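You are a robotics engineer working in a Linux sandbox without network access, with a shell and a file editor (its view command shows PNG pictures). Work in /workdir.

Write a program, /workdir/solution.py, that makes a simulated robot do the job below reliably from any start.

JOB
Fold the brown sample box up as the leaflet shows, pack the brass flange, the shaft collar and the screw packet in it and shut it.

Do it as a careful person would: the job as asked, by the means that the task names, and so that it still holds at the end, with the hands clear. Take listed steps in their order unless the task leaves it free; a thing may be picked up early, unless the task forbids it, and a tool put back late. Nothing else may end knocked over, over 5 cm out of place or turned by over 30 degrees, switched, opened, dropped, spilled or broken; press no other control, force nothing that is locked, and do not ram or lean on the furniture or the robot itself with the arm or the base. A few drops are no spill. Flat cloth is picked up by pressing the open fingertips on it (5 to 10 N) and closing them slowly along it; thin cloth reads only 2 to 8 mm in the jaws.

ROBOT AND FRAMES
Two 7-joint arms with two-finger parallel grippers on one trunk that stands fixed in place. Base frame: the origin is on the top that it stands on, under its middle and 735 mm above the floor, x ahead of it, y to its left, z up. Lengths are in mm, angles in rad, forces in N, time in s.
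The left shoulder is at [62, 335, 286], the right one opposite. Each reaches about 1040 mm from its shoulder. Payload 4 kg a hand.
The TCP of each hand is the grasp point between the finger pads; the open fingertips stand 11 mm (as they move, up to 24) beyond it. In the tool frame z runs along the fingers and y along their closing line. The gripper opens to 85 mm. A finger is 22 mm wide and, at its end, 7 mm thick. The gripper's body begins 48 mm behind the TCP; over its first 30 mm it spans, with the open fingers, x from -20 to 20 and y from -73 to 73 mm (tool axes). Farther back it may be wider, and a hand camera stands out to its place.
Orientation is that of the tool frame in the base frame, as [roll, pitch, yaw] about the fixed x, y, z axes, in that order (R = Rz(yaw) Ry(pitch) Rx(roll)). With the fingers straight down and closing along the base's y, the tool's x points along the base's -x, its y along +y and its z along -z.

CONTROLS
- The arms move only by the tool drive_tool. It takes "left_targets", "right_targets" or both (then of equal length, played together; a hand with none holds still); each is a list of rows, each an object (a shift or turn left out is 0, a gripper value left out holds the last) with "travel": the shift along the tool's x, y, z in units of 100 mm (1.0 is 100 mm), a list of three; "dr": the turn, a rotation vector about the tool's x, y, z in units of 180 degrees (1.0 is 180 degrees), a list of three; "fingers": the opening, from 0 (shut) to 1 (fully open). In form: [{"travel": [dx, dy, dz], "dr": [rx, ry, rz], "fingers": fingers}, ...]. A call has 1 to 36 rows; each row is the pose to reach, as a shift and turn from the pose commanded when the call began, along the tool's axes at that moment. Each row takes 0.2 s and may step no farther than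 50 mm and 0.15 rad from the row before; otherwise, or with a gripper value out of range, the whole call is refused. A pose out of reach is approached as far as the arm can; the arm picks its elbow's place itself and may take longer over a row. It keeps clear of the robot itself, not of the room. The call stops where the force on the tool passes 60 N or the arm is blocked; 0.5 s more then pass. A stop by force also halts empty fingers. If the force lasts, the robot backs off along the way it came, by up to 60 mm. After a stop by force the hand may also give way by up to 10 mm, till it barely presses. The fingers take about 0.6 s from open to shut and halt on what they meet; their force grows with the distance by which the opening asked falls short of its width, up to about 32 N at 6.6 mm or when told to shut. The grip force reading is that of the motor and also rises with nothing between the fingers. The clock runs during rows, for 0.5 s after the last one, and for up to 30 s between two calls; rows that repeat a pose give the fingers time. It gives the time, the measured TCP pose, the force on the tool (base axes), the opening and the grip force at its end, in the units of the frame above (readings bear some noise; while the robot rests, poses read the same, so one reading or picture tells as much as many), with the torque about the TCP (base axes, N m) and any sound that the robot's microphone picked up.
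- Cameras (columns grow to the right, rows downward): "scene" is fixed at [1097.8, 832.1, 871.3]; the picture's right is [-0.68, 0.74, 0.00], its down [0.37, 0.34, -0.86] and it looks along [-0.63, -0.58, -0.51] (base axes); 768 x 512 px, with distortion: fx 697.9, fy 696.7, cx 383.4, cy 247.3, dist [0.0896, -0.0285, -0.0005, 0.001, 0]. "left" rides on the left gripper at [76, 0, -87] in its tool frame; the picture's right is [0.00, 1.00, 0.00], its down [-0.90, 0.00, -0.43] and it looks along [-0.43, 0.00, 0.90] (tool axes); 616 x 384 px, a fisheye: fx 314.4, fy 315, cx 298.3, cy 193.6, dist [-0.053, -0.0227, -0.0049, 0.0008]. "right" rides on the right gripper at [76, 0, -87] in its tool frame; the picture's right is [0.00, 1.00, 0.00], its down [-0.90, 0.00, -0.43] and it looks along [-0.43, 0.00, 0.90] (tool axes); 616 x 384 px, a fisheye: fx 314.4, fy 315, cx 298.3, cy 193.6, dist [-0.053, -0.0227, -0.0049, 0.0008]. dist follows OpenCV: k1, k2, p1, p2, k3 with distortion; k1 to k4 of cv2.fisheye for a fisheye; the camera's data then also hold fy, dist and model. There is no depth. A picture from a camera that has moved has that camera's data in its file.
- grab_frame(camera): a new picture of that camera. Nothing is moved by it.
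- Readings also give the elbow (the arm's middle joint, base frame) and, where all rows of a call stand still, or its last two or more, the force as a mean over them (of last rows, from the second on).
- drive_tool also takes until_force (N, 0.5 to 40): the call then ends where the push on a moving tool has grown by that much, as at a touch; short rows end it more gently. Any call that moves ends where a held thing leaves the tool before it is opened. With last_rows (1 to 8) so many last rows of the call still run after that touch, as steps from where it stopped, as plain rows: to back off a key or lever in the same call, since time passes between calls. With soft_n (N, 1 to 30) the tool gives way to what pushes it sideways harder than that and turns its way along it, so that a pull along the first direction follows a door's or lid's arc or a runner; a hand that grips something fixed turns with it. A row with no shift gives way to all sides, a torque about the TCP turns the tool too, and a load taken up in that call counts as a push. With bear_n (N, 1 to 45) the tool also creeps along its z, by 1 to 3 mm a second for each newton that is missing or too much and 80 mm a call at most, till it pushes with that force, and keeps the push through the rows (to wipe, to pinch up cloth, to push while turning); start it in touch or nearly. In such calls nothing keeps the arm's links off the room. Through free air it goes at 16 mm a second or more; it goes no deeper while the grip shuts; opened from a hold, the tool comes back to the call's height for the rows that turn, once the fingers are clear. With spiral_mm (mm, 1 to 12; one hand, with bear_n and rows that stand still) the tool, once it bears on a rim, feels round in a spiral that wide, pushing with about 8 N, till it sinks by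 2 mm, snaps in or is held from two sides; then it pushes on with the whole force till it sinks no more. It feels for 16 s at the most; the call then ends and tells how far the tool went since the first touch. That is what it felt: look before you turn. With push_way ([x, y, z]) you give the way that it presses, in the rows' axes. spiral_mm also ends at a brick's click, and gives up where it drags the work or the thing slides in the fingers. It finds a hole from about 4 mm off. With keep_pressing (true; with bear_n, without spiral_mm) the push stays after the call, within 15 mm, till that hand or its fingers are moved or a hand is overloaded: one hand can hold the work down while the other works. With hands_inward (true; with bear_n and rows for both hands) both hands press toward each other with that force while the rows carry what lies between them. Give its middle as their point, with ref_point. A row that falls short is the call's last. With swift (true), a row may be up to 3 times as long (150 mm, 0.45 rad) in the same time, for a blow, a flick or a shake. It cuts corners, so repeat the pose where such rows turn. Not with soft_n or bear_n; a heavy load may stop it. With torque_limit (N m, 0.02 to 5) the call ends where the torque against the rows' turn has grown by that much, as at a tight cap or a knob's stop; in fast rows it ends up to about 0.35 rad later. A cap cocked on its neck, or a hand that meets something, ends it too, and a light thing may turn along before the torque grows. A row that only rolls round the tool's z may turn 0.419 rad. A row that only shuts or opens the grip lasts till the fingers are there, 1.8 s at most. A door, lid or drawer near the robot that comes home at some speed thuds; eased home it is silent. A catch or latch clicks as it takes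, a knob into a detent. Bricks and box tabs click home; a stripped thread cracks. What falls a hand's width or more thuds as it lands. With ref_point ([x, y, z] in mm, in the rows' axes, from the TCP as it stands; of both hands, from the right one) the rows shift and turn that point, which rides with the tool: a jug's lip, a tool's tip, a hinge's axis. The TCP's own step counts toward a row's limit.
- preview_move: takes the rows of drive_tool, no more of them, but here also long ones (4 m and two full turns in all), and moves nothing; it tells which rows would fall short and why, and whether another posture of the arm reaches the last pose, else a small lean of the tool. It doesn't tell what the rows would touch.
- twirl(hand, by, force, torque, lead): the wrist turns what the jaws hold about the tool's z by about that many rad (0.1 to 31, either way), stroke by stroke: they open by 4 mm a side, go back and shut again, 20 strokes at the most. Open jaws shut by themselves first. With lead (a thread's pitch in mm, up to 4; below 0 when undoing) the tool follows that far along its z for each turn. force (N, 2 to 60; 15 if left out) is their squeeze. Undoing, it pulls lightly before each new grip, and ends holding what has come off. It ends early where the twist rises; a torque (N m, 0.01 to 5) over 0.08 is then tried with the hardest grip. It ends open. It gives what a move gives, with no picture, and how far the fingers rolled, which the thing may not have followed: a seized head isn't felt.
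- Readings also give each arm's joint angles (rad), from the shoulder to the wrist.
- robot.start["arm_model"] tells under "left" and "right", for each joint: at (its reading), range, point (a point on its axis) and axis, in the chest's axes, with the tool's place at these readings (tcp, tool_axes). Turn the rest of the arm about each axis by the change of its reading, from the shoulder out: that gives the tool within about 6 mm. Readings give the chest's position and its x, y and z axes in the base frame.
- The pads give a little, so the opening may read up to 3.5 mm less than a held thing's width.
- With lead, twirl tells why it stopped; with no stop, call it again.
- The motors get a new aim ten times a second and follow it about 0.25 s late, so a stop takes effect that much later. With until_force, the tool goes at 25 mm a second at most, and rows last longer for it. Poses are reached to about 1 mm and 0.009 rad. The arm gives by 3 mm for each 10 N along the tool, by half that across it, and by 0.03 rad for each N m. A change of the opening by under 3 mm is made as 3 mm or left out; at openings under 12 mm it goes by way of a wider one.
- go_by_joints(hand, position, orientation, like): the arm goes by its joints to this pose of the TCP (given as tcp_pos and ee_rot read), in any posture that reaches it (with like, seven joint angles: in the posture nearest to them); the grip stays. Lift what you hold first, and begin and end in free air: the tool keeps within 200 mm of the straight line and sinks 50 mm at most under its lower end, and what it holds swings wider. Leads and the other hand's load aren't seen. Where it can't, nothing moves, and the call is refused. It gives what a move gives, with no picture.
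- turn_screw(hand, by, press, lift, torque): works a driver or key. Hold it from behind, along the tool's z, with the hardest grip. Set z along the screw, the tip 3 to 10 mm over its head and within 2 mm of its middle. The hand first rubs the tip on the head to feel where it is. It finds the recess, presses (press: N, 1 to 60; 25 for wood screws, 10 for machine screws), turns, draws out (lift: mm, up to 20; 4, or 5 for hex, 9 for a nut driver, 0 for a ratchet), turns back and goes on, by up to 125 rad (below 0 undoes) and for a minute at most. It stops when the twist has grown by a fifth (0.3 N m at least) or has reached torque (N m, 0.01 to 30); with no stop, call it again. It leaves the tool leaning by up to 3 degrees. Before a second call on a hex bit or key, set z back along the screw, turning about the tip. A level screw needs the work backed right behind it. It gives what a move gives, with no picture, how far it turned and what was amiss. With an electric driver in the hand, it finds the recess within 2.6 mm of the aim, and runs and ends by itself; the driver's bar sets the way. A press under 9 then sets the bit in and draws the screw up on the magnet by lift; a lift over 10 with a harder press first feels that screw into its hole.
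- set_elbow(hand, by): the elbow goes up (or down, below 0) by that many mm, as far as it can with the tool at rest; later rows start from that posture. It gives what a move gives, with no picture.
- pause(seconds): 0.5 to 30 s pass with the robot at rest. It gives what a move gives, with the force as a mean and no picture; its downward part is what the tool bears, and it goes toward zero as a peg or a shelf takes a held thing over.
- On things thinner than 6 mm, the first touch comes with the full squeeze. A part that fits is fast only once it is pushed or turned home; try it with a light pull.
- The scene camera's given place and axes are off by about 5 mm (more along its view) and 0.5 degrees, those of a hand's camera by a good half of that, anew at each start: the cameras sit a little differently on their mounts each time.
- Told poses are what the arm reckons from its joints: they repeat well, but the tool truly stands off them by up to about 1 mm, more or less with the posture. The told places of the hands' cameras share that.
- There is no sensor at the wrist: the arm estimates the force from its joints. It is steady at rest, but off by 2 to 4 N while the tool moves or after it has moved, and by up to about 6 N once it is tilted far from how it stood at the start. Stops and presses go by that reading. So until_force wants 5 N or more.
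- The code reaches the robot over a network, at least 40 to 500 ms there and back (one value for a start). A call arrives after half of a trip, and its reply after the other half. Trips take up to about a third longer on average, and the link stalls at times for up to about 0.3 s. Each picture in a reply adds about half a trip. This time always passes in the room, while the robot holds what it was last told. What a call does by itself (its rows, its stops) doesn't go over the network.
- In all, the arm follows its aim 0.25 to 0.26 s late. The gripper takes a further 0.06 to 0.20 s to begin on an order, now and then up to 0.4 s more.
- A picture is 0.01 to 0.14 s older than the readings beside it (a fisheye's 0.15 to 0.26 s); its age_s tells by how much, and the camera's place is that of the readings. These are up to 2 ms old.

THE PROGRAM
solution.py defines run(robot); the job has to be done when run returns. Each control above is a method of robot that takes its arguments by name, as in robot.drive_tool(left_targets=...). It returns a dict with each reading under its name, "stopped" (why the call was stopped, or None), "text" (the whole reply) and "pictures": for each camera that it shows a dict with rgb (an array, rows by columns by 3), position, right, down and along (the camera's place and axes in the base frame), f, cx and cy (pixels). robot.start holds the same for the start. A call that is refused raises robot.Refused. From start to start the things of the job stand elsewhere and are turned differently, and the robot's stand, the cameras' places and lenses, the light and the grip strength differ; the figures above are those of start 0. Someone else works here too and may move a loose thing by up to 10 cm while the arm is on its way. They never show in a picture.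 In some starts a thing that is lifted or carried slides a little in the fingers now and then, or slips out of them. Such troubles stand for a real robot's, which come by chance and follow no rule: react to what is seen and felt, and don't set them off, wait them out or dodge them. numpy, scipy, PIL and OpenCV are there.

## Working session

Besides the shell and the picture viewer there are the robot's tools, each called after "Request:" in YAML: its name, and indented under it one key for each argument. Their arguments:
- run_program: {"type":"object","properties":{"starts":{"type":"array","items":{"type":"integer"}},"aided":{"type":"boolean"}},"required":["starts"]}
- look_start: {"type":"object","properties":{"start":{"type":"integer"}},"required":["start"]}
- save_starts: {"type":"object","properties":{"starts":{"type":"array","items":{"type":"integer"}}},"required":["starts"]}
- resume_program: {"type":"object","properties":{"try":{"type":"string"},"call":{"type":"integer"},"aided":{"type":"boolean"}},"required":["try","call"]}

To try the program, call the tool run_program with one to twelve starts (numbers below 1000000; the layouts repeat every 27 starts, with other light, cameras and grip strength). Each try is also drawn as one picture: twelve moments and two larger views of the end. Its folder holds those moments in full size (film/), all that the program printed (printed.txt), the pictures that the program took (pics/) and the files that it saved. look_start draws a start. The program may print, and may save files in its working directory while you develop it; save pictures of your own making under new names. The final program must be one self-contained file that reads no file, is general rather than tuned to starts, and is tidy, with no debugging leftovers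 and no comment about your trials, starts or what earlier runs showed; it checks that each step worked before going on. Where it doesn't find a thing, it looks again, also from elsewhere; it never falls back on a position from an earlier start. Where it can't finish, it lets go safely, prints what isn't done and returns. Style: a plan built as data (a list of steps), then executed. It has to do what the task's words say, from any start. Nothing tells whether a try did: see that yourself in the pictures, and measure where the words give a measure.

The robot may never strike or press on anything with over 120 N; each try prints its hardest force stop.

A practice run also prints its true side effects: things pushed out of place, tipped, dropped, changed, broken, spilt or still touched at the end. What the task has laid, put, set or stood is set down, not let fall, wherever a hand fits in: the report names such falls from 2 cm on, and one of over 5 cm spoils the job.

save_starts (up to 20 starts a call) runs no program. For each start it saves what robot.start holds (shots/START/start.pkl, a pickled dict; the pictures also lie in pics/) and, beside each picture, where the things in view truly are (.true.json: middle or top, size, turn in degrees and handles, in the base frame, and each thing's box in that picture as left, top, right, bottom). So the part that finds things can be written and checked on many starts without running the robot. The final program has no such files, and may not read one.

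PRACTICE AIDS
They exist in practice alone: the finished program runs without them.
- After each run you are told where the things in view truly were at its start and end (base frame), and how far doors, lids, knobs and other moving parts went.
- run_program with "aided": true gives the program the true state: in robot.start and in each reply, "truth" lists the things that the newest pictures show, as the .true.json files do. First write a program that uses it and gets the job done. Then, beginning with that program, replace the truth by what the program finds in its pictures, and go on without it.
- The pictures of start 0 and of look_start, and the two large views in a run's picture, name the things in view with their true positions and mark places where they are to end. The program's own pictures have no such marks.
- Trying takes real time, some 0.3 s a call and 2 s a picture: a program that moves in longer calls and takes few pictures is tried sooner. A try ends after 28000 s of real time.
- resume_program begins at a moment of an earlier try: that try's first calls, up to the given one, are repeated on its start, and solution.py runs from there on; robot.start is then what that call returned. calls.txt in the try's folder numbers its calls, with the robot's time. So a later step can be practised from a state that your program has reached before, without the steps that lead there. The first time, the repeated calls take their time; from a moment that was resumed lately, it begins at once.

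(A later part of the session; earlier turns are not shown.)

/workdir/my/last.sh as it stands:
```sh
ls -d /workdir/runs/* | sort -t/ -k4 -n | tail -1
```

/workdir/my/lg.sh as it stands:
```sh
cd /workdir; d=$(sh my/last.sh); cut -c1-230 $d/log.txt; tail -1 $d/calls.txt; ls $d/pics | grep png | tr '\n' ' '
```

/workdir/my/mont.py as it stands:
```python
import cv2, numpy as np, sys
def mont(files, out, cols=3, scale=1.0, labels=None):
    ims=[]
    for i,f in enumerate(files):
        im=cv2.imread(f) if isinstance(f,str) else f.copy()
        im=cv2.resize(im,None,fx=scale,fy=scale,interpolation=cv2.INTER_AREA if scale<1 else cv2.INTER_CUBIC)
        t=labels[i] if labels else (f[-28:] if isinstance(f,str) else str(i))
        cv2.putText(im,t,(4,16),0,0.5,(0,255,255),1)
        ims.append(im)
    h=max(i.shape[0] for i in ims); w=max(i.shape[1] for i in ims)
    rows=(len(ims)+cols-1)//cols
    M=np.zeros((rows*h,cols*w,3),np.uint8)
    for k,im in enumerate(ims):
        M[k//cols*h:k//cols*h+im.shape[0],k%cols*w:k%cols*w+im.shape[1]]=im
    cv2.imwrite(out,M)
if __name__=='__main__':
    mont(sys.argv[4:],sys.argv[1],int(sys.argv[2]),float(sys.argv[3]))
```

```bash
sh /workdir/my/lg.sh
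```

```text
#6 r [-38.3  20.3  28.2] err [-0.1  0.3 -2. ]  F [-3  3 30]    |=234,-3,2 85/0
#10 l [132.2  20.1  24. ] err [6.7 0.1 0.7]  F [15 -3  7]    
#11 l [106.8  20.8  65.2] err [3.4 0.8 1.9]  F [8 0 9]    RS=65 |=234,-4,1 85/0
#13 l [ 59.9 -29.7  48.2] err [3.2 0.3 3.9]  F [10  0 12]  c21  RBE=-12 RFE=-12 RS=142
#15 l [111.9 -29.9  94. ]   F [ 0 -1  0]    RBE=-13 RFE=-13 RS=87
#22 l [37.9 19.7 28.3] err [-0.3 -0.3 -1.9]  F [ 5 -2 30]    
#26 r [-132.    20.1   24.2] err [-6.5  0.1  0.9]  F [-11  -3   6]    
#27 r [-106.4   20.6   63.6] err [-3.   0.6  0.3]  F [-6  1  3]    LS=66 |=233,-4,1 85/0
#29 r [-60.2 -30.4  48.5] err [-3.4 -0.4  4.2]  F [-9  0 14]  c21  LBE=-12 LFE=-12 LS=141 RFE=-12
#31 r [-111.6  -29.7   94. ]   F [ 0  0 -2]    LS=87 RBE=-12 |=234,-4,1 85/0
--- sides
#34 r [ -66.2 -102.8   30.9]   F [-1 -1  0] o8   LFE=38 LS=92
#35 r [-73.  -47.6  28.9]   F [ 1 -2  0] o51   LFE=128 LS=85
#36 r [-72.1 -35.   34. ]   F [-1 -2  1] o12   LFE=165 LS=89
#37 r [-71.9 -35.4  93.8]   F [ 0 -1  0] o20   LFE=89 LS=85
#40 r [-66.3 100.9  31.7]   F [-1  2  1] o8   LBE=39 LS=91
#41 r [-72.7  46.1  28.7]   F [0 2 1] o52 c18  LBE=130 LS=88
#42 r [-72.7  34.7  34.4]   F [0 1 1] o12 c23  LBE=166 LS=89
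#43 r [-72.7  34.4  93.8]   F [-1  0 -1] o20 c19  LBE=92 LS=85
#53 r [-36.5  -0.2  28.3] err [-0.3 -0.2 -1.9]  F [-4  2 30]    LBE=89
#57 l [ 66.2 102.3  31.3]   F [3 0 0] o8   RBE=39 RS=91
#58 l [72.5 46.7 28.3]   F [-1  0 -1] o52 c22  RBE=128 RS=87
#59 l [72.4 34.8 33.7]   F [1 0 0] o12 c23  RBE=165 RS=90
#60 l [72.6 34.7 94.1]   F [ 1 -1  1] o20 c17  RBE=91 RS=85
#63 l [  66.4 -101.7   31.6]   F [ 0 -2  1] o8   RBE=88 RFE=39 RS=91
#64 l [ 72.5 -47.   28.4]   F [-1 -1  0] o51 c22  RFE=128 RS=87
#65 l [ 72.7 -34.8  33.8]   F [ 3 -1  2] o12 c23  RFE=166 RS=91
#66 l [ 72.2 -34.   93.4]   F [ 1 -1  0] o20 c16  RFE=92 RS=86
--- ears
#74 r [-28.1  31.2  26.5] err [-0.3 -1.  -3.7]  F [-4 -1 28]    RFE=89
#77 l [  44.9 -170.1   23.7] err [-0.1 -2.1  0.4]  F [ 0 -6  0]    |=234,-3,1 85/0
#78 l [  45.3 -139.1   66.7] err [ 0.3 -1.3  1.5]  F [ 2 -4  4]    FW=6 IW=18 WT=43 |=233,-3,1 85/0
#79 l [  44.7 -170.8  104.1]   F [ 0 -1  2]    FW=0 IW=5 WT=18
#82 l [ 37.9 -99.8  57.8]   F [ 1 -4  3] o23   FW=9 IW=20 WT=57 |=233,-2,1 85/0
#83 l [  38.  -106.5   58.1]   F [ 1 -1  1] o3   IW=19 WT=62
#84 l [ 37.8 -60.4  96.2] err [-0.2 -1.8  2.8]  F [ 2 -6  5] o3   FW=86 IW=-9 WT=13
#86 l [ 37.9 -84.2 137.8]   F [ 2 -2  0] o30   FW=50 IW=1 WT=30
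#89 l [ 45.2 -64.3 103.9]   F [ 0 -3 -1]    FW=75 IW=5 WT=41
#90 l [ 45.3 -36.9  90.1]   F [ 1 -3  2]    FW=91 IW=8 LFE=94 RFE=93 WT=52
#91 l [ 44.6 -24.5  74.7]   F [ 0 -4  4]  c16  IW=13 LFE=97 LS=87 RFE=96 RS=87 WT=74
#92 l [ 44.7 -20.8  60.9]   F [ 1 -3  4]  c6  IW=14 LFE=94 LS=90 RFE=94 RS=90 WT=96
#93 l [ 44.8 -24.8  46.6] err [-0.2  1.2  1.6]  F [1 0 5]  c7  IW=40 LFE=93 LS=91 RFE=93 RS=91 WT=98
#94 l [ 44.5 -33.6  42.4] err [-0.5  6.4  2.4]  F [ 0 10 11]  c6  FW=90 IW=58 LFE=90 RFE=90 |=235,-2,1 84/0
#95 l [ 44.  -37.4  42.3] err [-1.   9.6  2.3]  F [-1 15 12]  c4  FW=89 IW=60 |=237,-2,1 83/0
#97 l [ 45.6 -23.7 113.5] err [ 0.6  1.3 -0.5]  F [ 1 -2  1]  c22  FW=52 IW=31 LFE=89 LS=87 RFE=89 RS=88 WT=56
98 305.2 s grab_frame
000_left.png 000_right.png 000_scene.png 009_left.png 030_right.png 058_right.png 070_left.png 085_left.png 110_left.png 120_left.png 122_left.png 
```

```bash
cd /workdir; ls; ls my
```

```text
my
pics
runs
shots
solution.py
start0
a.png
b.png
cam.py
clear.py
e1.py
e10.py
e11.py
e12.py
e13.py
e2.py
e3.py
e4.py
e5.py
e6.py
e7.py
e8.py
e9.py
kin.py
last.sh
leaf1.png
lg.sh
lib0.py
m1.png
m2.png
m3.png
mk.sh
mont.py
ops.py
patch.py
top.py
```

```bash
cd /workdir; cat my/lib0.py 2>/dev/null || cat lib0.py; cat my/mk.sh; cat my/lg.sh
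```

```text
import time, pickle
import numpy as np, cv2
from scipy.spatial.transform import Rotation as Rot, Slerp
np.set_printoptions(precision=1, suppress=True, linewidth=160)
_LOG=open('log.txt','w')
def print(*a):
    _LOG.write(' '.join(str(x) for x in a)+'\n'); _LOG.flush()
def unit(v):
    v=np.asarray(v,float); return v/np.linalg.norm(v)
def frame(z,x):
    z=unit(z); x=np.asarray(x,float); x=unit(x-z*(x@z)); return np.column_stack([x,np.cross(z,x),z])
def rz(d): return Rot.from_euler('z',d,degrees=True).as_matrix()
def rax(a,d): return Rot.from_rotvec(unit(a)*np.radians(d)).as_matrix()
BASE=0
DOWN=frame([0,0,-1],[-1,0,0])
class Count:
    def __init__(s,r): s._r=r; s.n=0; s.start=r.start; s.Refused=r.Refused
    def __getattr__(s,k):
        f=getattr(s._r,k)
        def g(**kw): s.n+=1; return f(**kw)
        return g
class Bot:
    def __init__(s,robot):
        s.r=Count(robot); s.last=robot.start; s.cmd={}; s.grip={}; s.truth={}
        for h in('left','right'):
            s.cmd[h]=s.meas(h); s.grip[h]=s.last[h+'_opening']/85.
        s.note(robot.start); s.n=0; s.arm={h:Arm(robot.start if 'arm_model' in robot.start else pickle.load(open('/workdir/shots/20/start.pkl','rb')),h) for h in('left','right')}; s.O=np.zeros(3); s.B=np.eye(3)
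    def note(s,rep):
        if 'left_tcp_pos' in rep: s.last=rep
        tr=rep.get('truth')
        if tr:
            if isinstance(tr,dict): tr=tr.get('things',[])
            for t in tr: s.truth[t['name'].replace('brown sample ','')]=t
    def meas(s,h):
        return np.array(s.last[h+'_tcp_pos'],float), Rot.from_euler('xyz',s.last[h+'_ee_rot']).as_matrix()
    def force(s,h): return np.array(s.last[h+'_wrist_force'])
    def dense(s,h,way,step,ang):
        p,R=s.cmd[h]; g=s.grip[h]; out=[]
        for w in way:
            q=p if w[0] is None else np.asarray(w[0],float); Q=R if len(w)<2 or w[1] is None else w[1]; f=g if len(w)<3 or w[2] is None else w[2]
            rv=Rot.from_matrix(R.T@Q).as_rotvec()
            n=max(1,int(np.ceil(max(np.linalg.norm(q-p)/step,np.linalg.norm(rv)/ang)-1e-6)))
            for i in range(1,n+1):
                out.append((p+(q-p)*i/n,R@Rot.from_rotvec(rv*i/n).as_matrix(),f))
            p,R,g=q,Q,f
        return out
    def rows(s,h,pts):
        p,R=s.cmd[h]
        return [dict(travel=(R.T@(q-p)/100).tolist(),dr=(Rot.from_matrix(R.T@Q).as_rotvec()/np.pi).tolist(),fingers=float(np.clip(f,0,1))) for q,Q,f in pts]
    def move(s,left=None,right=None,step=40,ang=0.14,v=True,**kw):
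        P={h:s.dense(h,w,step,ang) for h,w in(('left',left),('right',right)) if w}
        n=max(len(x) for x in P.values())
        for h in P: P[h]+= [P[h][-1]]*(n-len(P[h]))
        for i in range(0,n,36):
            t0=time.time()
            rep=s.r.drive_tool(**{h+'_targets':s.rows(h,P[h][i:i+36]) for h in P},**kw); s.note(rep); s.n+=1
            for h in P:
                q,Q,f=P[h][i:i+36][-1]; s.cmd[h]=(q,Q); s.grip[h]=f
                m,M=s.meas(h)
                e=np.linalg.norm(m-q); ra=np.degrees(Rot.from_matrix(Q.T@M).magnitude())
                if v or rep['stopped'] or s.extra(rep): print(f'#{s.r.n+BASE} {h[0]}',s.B.T@(m-s.O),('err '+str(s.B.T@(m-q))) if e>1.5 else '','rot %.1f'%ra if ra>1 else '','F',np.round(s.B.T@s.force(h)).astype(int),'o%.0f'%rep[h+'_opening'] if rep[h+'_opening']>1 else '','c%.0f'%clearance(s) if clearance(s)<25 else '',s.extra(rep),s.angles() if s.truth else '')
                if rep['stopped'] or kw.get('bear_n') or kw.get('soft_n') or np.linalg.norm(m-q)>12: s.cmd[h]=(m,M)
            if rep['stopped']:
                if 'limit' in str(rep['stopped']) or 'limit' in rep['text']: raise SystemExit
                break
        return rep
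    def extra(s,rep):
        return [l.replace('hand out of reach, approached as far as the arm can','').replace(' (1 is at the shoulder)','').replace(': the force on the tool changed by as much as was asked; the commanded pose now lies on the row\'s line, as far along as the tool got',' touch') for l in rep['text'].split('\n') if not l.startswith(('t:','left_','right_','chest','pictures','left joints allow','right joints allow','stops so far'))] or ''
    def preview(s,h,way):
        p,R=s.cmd[h]
        return s.r.preview_move(**{h+'_targets':s.rows(h,[(np.array(w[0],float),w[1],s.grip[h]) for w in way])})
    def joints(s,h,p,R,like=None):
        kw={} if like is None else dict(like=[float(a) for a in like])
        rep=s.r.go_by_joints(hand=h,position=[float(a) for a in p],orientation=Rot.from_matrix(R).as_euler('xyz').tolist(),**kw); s.note(rep); s.n+=1
        s.cmd[h]=s.meas(h); print(f'#{s.n} joints',h,s.cmd[h][0],rep[h+'_joint angles'],rep['stopped'],s.extra(rep)); return rep
    def shot(s,cam,name=None):
        rep=s.r.grab_frame(camera=cam); s.note(rep); s.n+=1
        pic=rep['pictures'][cam]
        if name: pickle.dump((dict(pic),rep.get('truth'),{k:v for k,v in s.last.items() if k not in('pictures','truth')}),open(name+'.pkl','wb'))
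        return pic
    def angles(s):
        ab=lambda k:''.join(w[0] for w in k.split()[1:]).upper()
        t=s.truth['box']
        cur={ab(k):round(u['now']) for k,u in sorted(s.truth.items()) if 'now' in u}; cur['|']=f"{t['centre'][0]:.0f},{t['centre'][1]:.0f},{t['centre'][2]:.0f} {t['yaw']:.0f}/{t['tilt']}"
        old=getattr(s,'old',{}); s.old=cur
        return ' '.join(f'{k}={v}' for k,v in cur.items() if v!=old.get(k,0))
    def box(s):
        t=s.truth['box']; return np.array([t['centre'][0],t['centre'][1],0.]), rz(t['yaw'])
    def go(s,h,p,R,**kw):
        A=s.arm[h]; q=A.solve(np.array(p,float),R,**kw); q0=np.array(s.last[h+'_joint angles'])
        n=int(np.abs(q-q0).max()/0.1)+2; p0=s.cmd[h][0]; way=[]
        for t in np.linspace(0,1,n)[1:]:
            c,C,_,_=A.fk(q0+(q-q0)*t); c[2]=max(c[2],min(p0[2],p[2])); way.append((c,C))
        way[-1]=(p,R); rep=s.move(**{h:way},v=0,step=48,ang=0.148)
        if 'short by' in rep['text'] and np.linalg.norm(s.meas(h)[0]-p)>5: print('GO FAILED',np.round(q,2).tolist(),rep[h+'_joint angles']); raise SystemExit
        if np.linalg.norm(s.meas(h)[0]-s.cmd[h][0])>1.5:
            s.cmd[h]=s.meas(h); rep=s.move(**{h:[(p,R)]},v=0)
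        if 0: print('go',h,np.round(q,2).tolist(),np.round(rep[h+'_joint angles'],2).tolist(),s.extra(rep)); return rep
cd /workdir; cat my/lib0.py my/kin.py my/clear.py my/ops.py my/$1.py > solution.py
cd /workdir; d=$(sh my/last.sh); cut -c1-230 $d/log.txt; tail -1 $d/calls.txt; ls $d/pics | grep png | tr '\n' ' '
```

```bash
cd /workdir; cat my/kin.py my/clear.py my/ops.py my/e13.py; cat my/cam.py; cat my/last.sh; ls runs; ls runs/030_start20 runs/030_start20/pics
```

```text
def skew(a): return np.array([[0,-a[2],a[1]],[a[2],0,-a[0]],[-a[1],a[0],0.]])
class Arm:
    def __init__(s,start,h):
        m=start['arm_model'][h]; C=np.array(start['chest axes'],float).T; o=np.array(start['chest position'],float)
        s.at=np.array(m['at']); s.lim=np.array(m['range']); s.pt=np.array(m['point'])@C.T+o
        s.ax=np.array([unit(a) for a in m['axis']])@C.T; s.tcp=C@np.array(m['tcp'])+o
        u,_,v=np.linalg.svd(C@np.array(m['tool_axes']).T); s.R0=u@v
        s.K=[skew(a) for a in s.ax]; s.K2=[k@k for k in s.K]; s.h=h
    def fk(s,q):
        R=np.eye(3); t=np.zeros(3); P=np.empty((7,3)); A=np.empty((7,3))
        for i,d in enumerate(q-s.at):
            P[i]=R@s.pt[i]+t; A[i]=R@s.ax[i]
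            R=R@(np.eye(3)+np.sin(d)*s.K[i]+(1-np.cos(d))*s.K2[i]); t=P[i]-R@s.pt[i]
        return R@s.tcp+t,R@s.R0,P,A
    def ik(s,p,R,q0,j3=None,it=60,wrap=True):
        q=np.array(q0,float)
        for _ in range(it):
            c,C,P,A=s.fk(q)
            e=np.r_[(p-c)/300,cv2.Rodrigues(R@C.T)[0].ravel()]
            J=np.vstack([np.cross(A,c-P).T/300,A.T])
            if j3 is not None: J=np.vstack([J,np.eye(7)[2]]); e=np.r_[e,j3-q[2]]
            if np.abs(e).max()<3e-4: break
            d=J.T@np.linalg.solve(J@J.T+1e-4*np.eye(len(e)),e); q+=d*min(1,0.5/np.abs(d).max())
        else: return None
        return (q+np.pi)%(2*np.pi)-np.pi if wrap else q
    def seed(s,p,R):
        w=p-309*R[:,2]-s.pt[0]; return np.array([np.arctan2(w[1],w[0])*s.ax[0][2],0.3,0,1.9,0,0.9,0])
    def margin(s,q): return np.minimum(q-s.lim[:,0],s.lim[:,1]-q)
    def solve(s,p,R,j3s=(0,.3,-.3,.6,-.6,.9,-.9),need=0.25):
        best=None
        for j3 in j3s:
            q0=s.seed(p,R); c,C,P,A=s.fk(q0); q0[6]+=cv2.Rodrigues(R@C.T)[0].ravel()@A[6]
            q=s.ik(p,R,q0,j3)
            if q is None: continue
            m=s.margin(q)[[0,1,2,4,5,6]].min()
            if best is None or m>best[0]: best=(m,q)
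            if m>need: break
        return None if best is None else best[1]
def hand_boxes(g):
    o=42.5*g; t=24-13*g**2.2
    bx=[((0,0,-122),(30,30,24)),((0,0,-75),(18,42,27)),((-46,0,-101),(11,16,19)),((80,0,-101),(20,15,19)),((50,0,-115),(15,8,8)),((57,0,-153),(23,45,12))]
    for s in(-1,1):
        bx+=[((0,s*(o+3.5),t-18),(11,3.5,18)),((0,s*(o+10),t-21),(8,3,15)),((0,s*(o+15),t-44),(18,15,8))]
        y=o+30; y2=63+10*g
        bx+=[((0,s*(y+(y2-y)*k-10),t-50-k*(34+10*g)),(18,10,7)) for k in(0.15,0.4,0.7,1)]
    return np.array([b[0] for b in bx],float),np.array([b[1] for b in bx],float)
_U=np.array([(x,y,z) for x in(-1,0,1) for y in(-1,0,1) for z in(-1,0,1)],float)
def body(A,q,g):
    c,C,P,_=A.fk(q); m,h=hand_boxes(g)
    pts=(m[:,None]+h[:,None]*_U).reshape(-1,3)@C.T+c
    caps=[(c-C[:,2]*137,P[5],38),(P[5],P[5],58),(P[5],P[3],42),(P[3],P[3],65),(P[3],P[1],48),(P[1],P[1]*[1,1,0],50)]
    sp=np.concatenate([np.c_[np.linspace(a,b,14),np.full(14,r)] for a,b,r in caps])
    return dict(c=c,C=C,m=m,h=h,pts=np.r_[np.c_[pts,np.zeros(len(pts))],sp],sp=sp,hp=pts)
def sdf(Bd,X):
    L=(X[:,:3]-Bd['c'])@Bd['C']; d=np.abs(L[:,None]-Bd['m'])-Bd['h']
    d1=(np.linalg.norm(np.maximum(d,0),axis=2)+np.minimum(d.max(2),0)).min(1)
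    d2=(np.linalg.norm(X[:,None,:3]-Bd['sp'][:,:3],axis=2)-Bd['sp'][:,3]).min(1)
    return (np.minimum(d1,d2)-X[:,3]).min()
def clearance(b):
    L,R=[body(b.arm[h],np.array(b.last[h+'_joint angles']),b.last[h+'_opening']/85) for h in('left','right')]
    return min(sdf(L,R['pts']),sdf(R,L['pts']))
def lean(R,d,deg): return rax(np.cross([0,0,1.],d),deg)@R
def at(P,R,pt=(0,0,24.)): return (P-R@np.array(pt,float),R)
STILL=[(None,)]*3
def reach(g): return 24-13*g**2.2
class Job:
    def __init__(s,robot):
        s.b=Bot(robot); s.r=s.b.r
        if 'box' not in s.b.truth: s.b.shot('scene'); s.b.shot('left'); s.b.shot('right')
        s.fix()
    def fix(s):
        s.c,s.B=s.b.box(); s.b.O,s.b.B=s.c,s.B
    def W(s,x,y,z): return s.c+s.B@np.array([x,y,z],float)
    def D(s,a): return s.B@np.array([np.cos(np.radians(a)),np.sin(np.radians(a)),0])
    def R(s,cam,ldir=0,ldeg=0):
        R=frame([0,0,-1],s.D(cam)); return lean(R,s.D(ldir),ldeg) if ldeg else R
    def P(s,x,y,z,R,pt=(0,0),g=0):
        p,R=at(s.W(x,y,z),R,(pt[0],pt[1],reach(g))); return p,R,g
    def hand(s,sg): return 'left' if sg*s.B[1,0]>0 else 'right'
    def mv(s,h,way,**kw): return s.b.move(**{h:way},**kw)
    def up(s,h,z=110,g=None):
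        p,R=s.b.cmd[h]; s.mv(h,[(np.r_[p[:2],max(z,p[2])],R,g)],v=0)
    def go(s,h,pose):
        s.b.grip[h]=pose[2]; s.b.go(h,pose[0],pose[1])
    def hold(s,h,x,y,cam,ldir,ldeg=12,n=30):
        R=s.R(cam,ldir,ldeg)
        s.go(h,s.P(x,y,70,R)); s.mv(h,[s.P(x,y,7,R)],v=0)
        s.mv(h,STILL,bear_n=n,keep_pressing=True,push_way=list(R.T@[0,0,-1]))
    def side(s,sg,peak=151,dwell=30):
        h=s.hand(sg); out=0 if sg>0 else 180; R=s.R(out)
        tip=lambda x,y,z: s.P(sg*x,y,z,R,(-11,0))
        def arc(a,r,n,y): a=np.radians(a); return tip(76.5+r*np.cos(a)-n*np.sin(a),y,1.5+r*np.sin(a)+n*np.cos(a))
        s.go(h,tip(128,20,70)); s.mv(h,[tip(128,20,-0.7)],v=0)
        s.mv(h,[arc(0,38,-2.2,20)],step=3)
        s.mv(h,[arc(a,38+max(a-40,0)/10,-2,20) for a in range(5,71,5)])
        s.mv(h,[arc(70,60,-2,20),tip(128,-30,50),tip(128,-30,12)],v=0)
        s.mv(h,[arc(a,36,-3,-30) for a in range(20,61,10)]+[arc(t,36,-1.5,-30) for t in(80,100,120,130,140,peak)])
        s.r.pause(seconds=dwell)
        s.mv(h,[arc(t,36,-1.5,-30) for t in(140,130,120,100,80,70)]+[tip(100,-30,70)])
    def ear(s,sx,sy,gap=12,cam=-90,ld=0,z=5,r=44):
        h=s.hand(sx); R=s.R(cam,-90,ld); G=.6
        def fin(x,y,z,g=G): return s.P(sx*(x+42.5*g),sy*y,z,R,g=g)   # x: pad face of the inner finger
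        def arc(a):
            k=a; a=np.radians(a); u=np.array([-np.sin(a),np.cos(a)]); n=np.array([np.cos(a),np.sin(a)])
            C=np.array([(0,11),(0,-11),(-7,11),(-7,-11),(-13,8),(-13,-8)]); d=-C@n; w=np.exp(d-d.max()); c=w@C/w.sum()
            return fin(*(np.array([76.5,58.5])+(r-max(0,k-60)/10-c@u)*u+(1.5+d.max())*n),z+min(k,60)/15,np.clip((k-30)/60,0,1)*G)
        s.go(h,fin(114,105,70,0)); s.mv(h,[fin(114,105,z,0)],v=0)
        s.mv(h,[arc(a) for a in range(-10,41,10)])
        s.mv(h,[arc(a) for a in range(50,131,10)])
        g=gap/85; s.mv(h,[fin(78-gap,58.5-24,10,g)]*4)
        s.mv(h,[fin(78-gap-4,58.5-24,10,g+8/85),fin(78-gap-4,58.5-24,70,g+8/85)])
    def carry(s,h,name,to,ldir,ldeg,cam,cam2=None,ldir2=None):
        c=np.array(s.b.truth[name]['centre'],float); A=lambda a: rz(a)[:,0]
        R=lean(frame([0,0,-1],A(cam)),A(ldir),ldeg); Q=rz((cam2 or cam)-cam)@R; z=3+20+11*np.sin(np.radians(ldeg))
        s.go(h,(np.r_[c[:2],90],R,.8)); s.mv(h,[(np.r_[c[:2],z],R)],v=0); s.mv(h,[(None,None,0)])
        s.mv(h,[(np.r_[c[:2],90],R),(np.r_[to,90],Q),(np.r_[to,z+.5],Q)],v=0); s.mv(h,[(None,None,.8)]*3+[(np.r_[to,100],Q)])
    def front1(s,h,x=45):
        R=s.R(-90); P=lambda y,z: s.P(x,y,z,R,(-11,0))
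        def arc(a,r,n=-2.2): a=np.radians(a); return P(-110-r*np.cos(a)+n*np.sin(a),1.5+r*np.sin(a)+n*np.cos(a))
        s.go(h,P(-167,70)); s.mv(h,[P(-167,-.7)],v=0)
        s.mv(h,[arc(0,47)],step=3)
        s.mv(h,[arc(a,max(43,47-a/5)) for a in range(7,71,7)])
        s.mv(h,[arc(70,66),P(-160,80)])
    def front2(s,h,x=38):
        R=s.R(0); O=lambda y,z,w: s.P(x,y+w/2,z,R,g=w/85)
        s.go(h,O(-166,70,60)); s.mv(h,[O(-166,8,60)],v=0)
        s.mv(h,[O(-150,14,55),O(-138,22,48),O(-124,30,36),O(-110,34,22)])
        s.mv(h,[O(-107,34,0)]*3)
        arc=lambda a,w=0: O(-61-45*np.cos(np.radians(a))-w/2,24.5+45*np.sin(np.radians(a)),w)
        s.mv(h,[arc(a) for a in(20,30,40,50,60,70,80,90,93)])
        s.r.pause(seconds=20)
        s.mv(h,[arc(a) for a in(90,80,70,60)]+[arc(60,20)]*3+[O(-100,115,30)])
    def front3(s,h,x=45):
        def I(y,z,w,l): Q=s.R(0,-90,l); return s.P(x,y,z,Q,(0,np.sign(Q[:,1]@s.D(90))*w/2),g=w/85)
        s.mv(h,[I(-135,115,0,25),I(-125,80,0,25)],v=0)
        s.mv(h,[I(-110,80,0,25),I(-80,82,0,25),I(-55,82,0,25)])
        s.mv(h,[I(-40,76,0,22),I(-29,67,0,19)])
        s.mv(h,[I(-22,58,0,15),I(-19,50,0,12)])
        s.mv(h,[I(-18,43,0,8),I(-19,36,0,5)])
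        s.mv(h,[I(-21,28,0,0),I(-26,21,0,0)])
        s.mv(h,[I(-34,17,0,0),I(-40,16,0,0)])
        s.mv(h,[I(-44,16,0,0),I(-47,16,0,0)]); s.b.shot(h)
        s.mv(h,[I(-25,20,0,0),I(-25,90,0,0)]); s.b.shot(h)
def run(robot):
    j=Job(robot); b=j.b
    b.go('right',(400,-300,200),frame([0,0,-1],[0.3,-1,0]))
    j.go('left',j.P(128,20,100,j.R(0)))
    j.hold('right',-32,20,180,180,15); b.shot('left')
    j.side(1)
    j.go('left',j.P(128,-20,100,j.R(0)))
    j.up('right'); j.go('right',j.P(-128,20,100,j.R(180))); j.fix()
    j.hold('left',32,20,0,0,15); b.shot('right')
    j.side(-1); print('--- sides')
    j.ear(-1,-1); j.ear(-1,1); b.shot('right')
    j.go('right',j.P(-128,-20,100,j.R(180)))
    j.up('left'); j.go('left',j.P(128,-20,100,j.R(0))); j.fix()
    j.hold('right',-30,0,180,180,15); b.shot('left')
    j.ear(1,1); j.ear(1,-1); b.shot('left'); print('--- ears')
    j.go('left',j.P(100,-130,100,j.R(-90)))
    j.up('right'); j.fix(); j.hold('right',-22,30,90,160,15)
    j.front1('left'); j.front2('left'); b.shot('left'); j.front3('left')
import numpy as np, cv2, json
def load(png):
    d=json.load(open(png[:-4]+'.json')); d={k:(np.array(v) if isinstance(v,list) else v) for k,v in d.items()}
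    d['rgb']=cv2.imread(png)[...,::-1].copy(); return d
def project(pic,P):
    d=np.asarray(P,float)-pic['position']
    x,y,z=d@pic['right'],d@pic['down'],d@pic['along']; k=pic['dist']
    if pic['model']=='fisheye':
        r=np.hypot(x,y)+1e-9; t=np.arctan2(r,z); t2=t*t
        s=t*(1+t2*(k[0]+t2*(k[1]+t2*(k[2]+t2*k[3]))))/r; a,b=x*s,y*s; ok=t<1.15
    else:
        zz=np.maximum(z,1e-6); x,y=x/zz,y/zz; r2=x*x+y*y; s=1+r2*(k[0]+r2*(k[1]+r2*k[4]))
        a=x*s+2*k[2]*x*y+k[3]*(r2+2*x*x); b=y*s+k[2]*(r2+2*y*y)+2*k[3]*x*y; ok=(z>0)&(r2<1)
    return np.stack([pic['cx']+pic['f']*a,pic['cy']+pic['fy']*b],-1),ok
def rect(pic,o,ex,ey,xr,yr,res):
    X,Y=np.meshgrid(np.arange(xr[0],xr[1],res),np.arange(yr[1],yr[0],-res))
    uv,ok=project(pic,o+X[...,None]*ex+Y[...,None]*ey); uv[~ok]=-10
    return cv2.remap(pic['rgb'],uv[...,0].astype('f4'),uv[...,1].astype('f4'),cv2.INTER_CUBIC)
def grid(im,xr,yr,res,st=20):
    im=im.copy(); o=im.copy()
    for x in range(int(np.ceil(xr[0]/st))*st,xr[1],st):
        u=int(round((x-xr[0])/res)); cv2.line(o,(u,0),(u,im.shape[0]),(0,0,255),1); cv2.putText(im,str(x),(u+1,12),0,0.35,(255,255,0),1)
    for y in range(int(np.ceil(yr[0]/st))*st,yr[1],st):
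        v=int(round((yr[1]-y)/res)); cv2.line(o,(0,v),(im.shape[1],v),(0,0,255),1); cv2.putText(im,str(y),(1,v-1),0,0.35,(255,255,0),1)
    return cv2.addWeighted(im,0.8,o,0.2,0)
ls -d /workdir/runs/* | sort -t/ -k4 -n | tail -1
002_start1
004_start20
005_start26
006_start20
007_start20
008_start20
009_start20
010_start20
011_start20
012_start20
013_start20
014_start20
015_start20
016_start20
017_start20
018_start20
019_start20
020_start20
021_start20
022_start20
023_start20
024_start20
025_start20
026_start20
027_start20
028_start20
029_start20
030_start20
runs/030_start20:
calls.txt
film
film.png
log.txt
pics
printed.txt
solution.py

runs/030_start20/pics:
000_left.json
000_left.png
000_right.json
000_right.png
000_scene.json
000_scene.png
009_left.json
009_left.png
030_right.json
030_right.png
058_right.json
058_right.png
070_left.json
070_left.png
085_left.json
085_left.png
110_left.json
110_left.png
120_left.json
120_left.png
122_left.json
122_left.png
```

```bash
cd /workdir; cat runs/030_start20/log.txt | cut -c1-200; cat my/top.py | head -60
```

```text
#6 r [-38.3  20.3  28.2] err [-0.1  0.3 -2. ]  F [-3  3 30]    |=234,-3,2 85/0
#10 l [132.2  20.1  24. ] err [6.7 0.1 0.7]  F [15 -3  7]    
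#11 l [106.8  20.8  65.2] err [3.4 0.8 1.9]  F [8 0 9]    RS=65 |=234,-4,1 85/0
#13 l [ 59.9 -29.7  48.2] err [3.2 0.3 3.9]  F [10  0 12]  c21  RBE=-12 RFE=-12 RS=142
#15 l [111.9 -29.9  94. ]   F [ 0 -1  0]    RBE=-13 RFE=-13 RS=87
#22 l [37.9 19.7 28.3] err [-0.3 -0.3 -1.9]  F [ 5 -2 30]    
#26 r [-132.    20.1   24.2] err [-6.5  0.1  0.9]  F [-11  -3   6]    
#27 r [-106.4   20.6   63.6] err [-3.   0.6  0.3]  F [-6  1  3]    LS=66 |=233,-4,1 85/0
#29 r [-60.2 -30.4  48.5] err [-3.4 -0.4  4.2]  F [-9  0 14]  c21  LBE=-12 LFE=-12 LS=141 RFE=-12
#31 r [-111.6  -29.7   94. ]   F [ 0  0 -2]    LS=87 RBE=-12 |=234,-4,1 85/0
--- sides
#34 r [ -66.2 -102.8   30.9]   F [-1 -1  0] o8   LFE=38 LS=92
#35 r [-73.  -47.6  28.9]   F [ 1 -2  0] o51   LFE=128 LS=85
#36 r [-72.1 -35.   34. ]   F [-1 -2  1] o12   LFE=165 LS=89
#37 r [-71.9 -35.4  93.8]   F [ 0 -1  0] o20   LFE=89 LS=85
#40 r [-66.3 100.9  31.7]   F [-1  2  1] o8   LBE=39 LS=91
#41 r [-72.7  46.1  28.7]   F [0 2 1] o52 c18  LBE=130 LS=88
#42 r [-72.7  34.7  34.4]   F [0 1 1] o12 c23  LBE=166 LS=89
#43 r [-72.7  34.4  93.8]   F [-1  0 -1] o20 c19  LBE=92 LS=85
#53 r [-36.5  -0.2  28.3] err [-0.3 -0.2 -1.9]  F [-4  2 30]    LBE=89
#57 l [ 66.2 102.3  31.3]   F [3 0 0] o8   RBE=39 RS=91
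#58 l [72.5 46.7 28.3]   F [-1  0 -1] o52 c22  RBE=128 RS=87
#59 l [72.4 34.8 33.7]   F [1 0 0] o12 c23  RBE=165 RS=90
#60 l [72.6 34.7 94.1]   F [ 1 -1  1] o20 c17  RBE=91 RS=85
#63 l [  66.4 -101.7   31.6]   F [ 0 -2  1] o8   RBE=88 RFE=39 RS=91
#64 l [ 72.5 -47.   28.4]   F [-1 -1  0] o51 c22  RFE=128 RS=87
#65 l [ 72.7 -34.8  33.8]   F [ 3 -1  2] o12 c23  RFE=166 RS=91
#66 l [ 72.2 -34.   93.4]   F [ 1 -1  0] o20 c16  RFE=92 RS=86
--- ears
#74 r [-28.1  31.2  26.5] err [-0.3 -1.  -3.7]  F [-4 -1 28]    RFE=89
#77 l [  44.9 -170.1   23.7] err [-0.1 -2.1  0.4]  F [ 0 -6  0]    |=234,-3,1 85/0
#78 l [  45.3 -139.1   66.7] err [ 0.3 -1.3  1.5]  F [ 2 -4  4]    FW=6 IW=18 WT=43 |=233,-3,1 85/0
#79 l [  44.7 -170.8  104.1]   F [ 0 -1  2]    FW=0 IW=5 WT=18
#82 l [ 37.9 -99.8  57.8]   F [ 1 -4  3] o23   FW=9 IW=20 WT=57 |=233,-2,1 85/0
#83 l [  38.  -106.5   58.1]   F [ 1 -1  1] o3   IW=19 WT=62
#84 l [ 37.8 -60.4  96.2] err [-0.2 -1.8  2.8]  F [ 2 -6  5] o3   FW=86 IW=-9 WT=13
#86 l [ 37.9 -84.2 137.8]   F [ 2 -2  0] o30   FW=50 IW=1 WT=30
#89 l [ 45.2 -64.3 103.9]   F [ 0 -3 -1]    FW=75 IW=5 WT=41
#90 l [ 45.3 -36.9  90.1]   F [ 1 -3  2]    FW=91 IW=8 LFE=94 RFE=93 WT=52
#91 l [ 44.6 -24.5  74.7]   F [ 0 -4  4]  c16  IW=13 LFE=97 LS=87 RFE=96 RS=87 WT=74
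#92 l [ 44.7 -20.8  60.9]   F [ 1 -3  4]  c6  IW=14 LFE=94 LS=90 RFE=94 RS=90 WT=96
#93 l [ 44.8 -24.8  46.6] err [-0.2  1.2  1.6]  F [1 0 5]  c7  IW=40 LFE=93 LS=91 RFE=93 RS=91 WT=98
#94 l [ 44.5 -33.6  42.4] err [-0.5  6.4  2.4]  F [ 0 10 11]  c6  FW=90 IW=58 LFE=90 RFE=90 |=235,-2,1 84/0
#95 l [ 44.  -37.4  42.3] err [-1.   9.6  2.3]  F [-1 15 12]  c4  FW=89 IW=60 |=237,-2,1 83/0
#97 l [ 45.6 -23.7 113.5] err [ 0.6  1.3 -0.5]  F [ 1 -2  1]  c22  FW=52 IW=31 LFE=89 LS=87 RFE=89 RS=88 WT=56
import json,glob,numpy as np,cv2,sys
from mont import mont
HALF=[(0,-157),(25,-157),(25,-160),(58,-160),(58,-157),(71,-157),(74,-113),(77.5,-106),(79.5,-117),(119.5,-117),(121,-58),(121,58),(119.5,111),(79.5,111),(72.5,113),(80,115),(92,126),(102,140),(109,154),(109,198),(72.5,213),(66.5,219.5),(56,257),(0,257)]
OUT=np.array(HALF+[(-x,y) for x,y in HALF[::-1]])
def things(s):
    T={}
    for f in glob.glob(f'/workdir/shots/{s}/pics/*.true.json'):
        for t in json.load(open(f))['things']: T[t['name']]=t
    return T
def R(a): a=np.radians(a); return np.array([[np.cos(a),-np.sin(a)],[np.sin(a),np.cos(a)]])
def px(P): P=np.atleast_2d(P); return np.c_[(520-P[:,1])*.33,(560-P[:,0])*.33].round().astype(np.int32)
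if __name__=='__main__':
  ims=[]
  for s in range(27):
    T=things(s); im=np.full((250,350,3),40,np.uint8)
    for c,r in(((60,330),46),((60,-330),46),((0,0),45)): cv2.circle(im,tuple(px(c)[0].tolist()),int(r*.33),(200,200,200),-1)
    for c in((62,335),(62,-335)): cv2.circle(im,tuple(px(c)[0].tolist()),int(240*.33),(70,70,70),1)
    cv2.polylines(im,[px([(300,-500),(300,500)])],0,(60,90,60))
    for n,t in T.items():
        if 'size' not in t or 'centre' not in t: continue
        c=np.array(t['centre'][:2])
        if n=='brown sample box':
            cv2.polylines(im,[px(OUT@R(t['yaw']).T+c)],1,(90,160,220)); cv2.polylines(im,[px(np.array([(-76,-61),(76,-61),(76,61),(-76,61)])@R(t['yaw']).T+c)],1,(90,160,220))
        else:
            q=np.array([(-1,-1),(1,-1),(1,1),(-1,1)])*np.array(t['size'][:2])/2
            cv2.polylines(im,[px(q@R(t['yaw']).T+c)],1,{'brass flange':(0,220,255),'shaft collar':(255,200,200),'screw packet':(0,255,0)}.get(n,(255,100,255)))
    print(s,T['brown sample box']['centre'][:2] if 'brown sample box' in T else None,T.get('brown sample box',{}).get('yaw'),[(n,t['centre'],t['size'],t['yaw']) for n,t in T.items() if 'size' in t and 'centre' in t and n.split()[0] not in('brown','brass','shaft','screw')])
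    ims.append(im)
  mont(ims,'/workdir/my/a.png',5)
```

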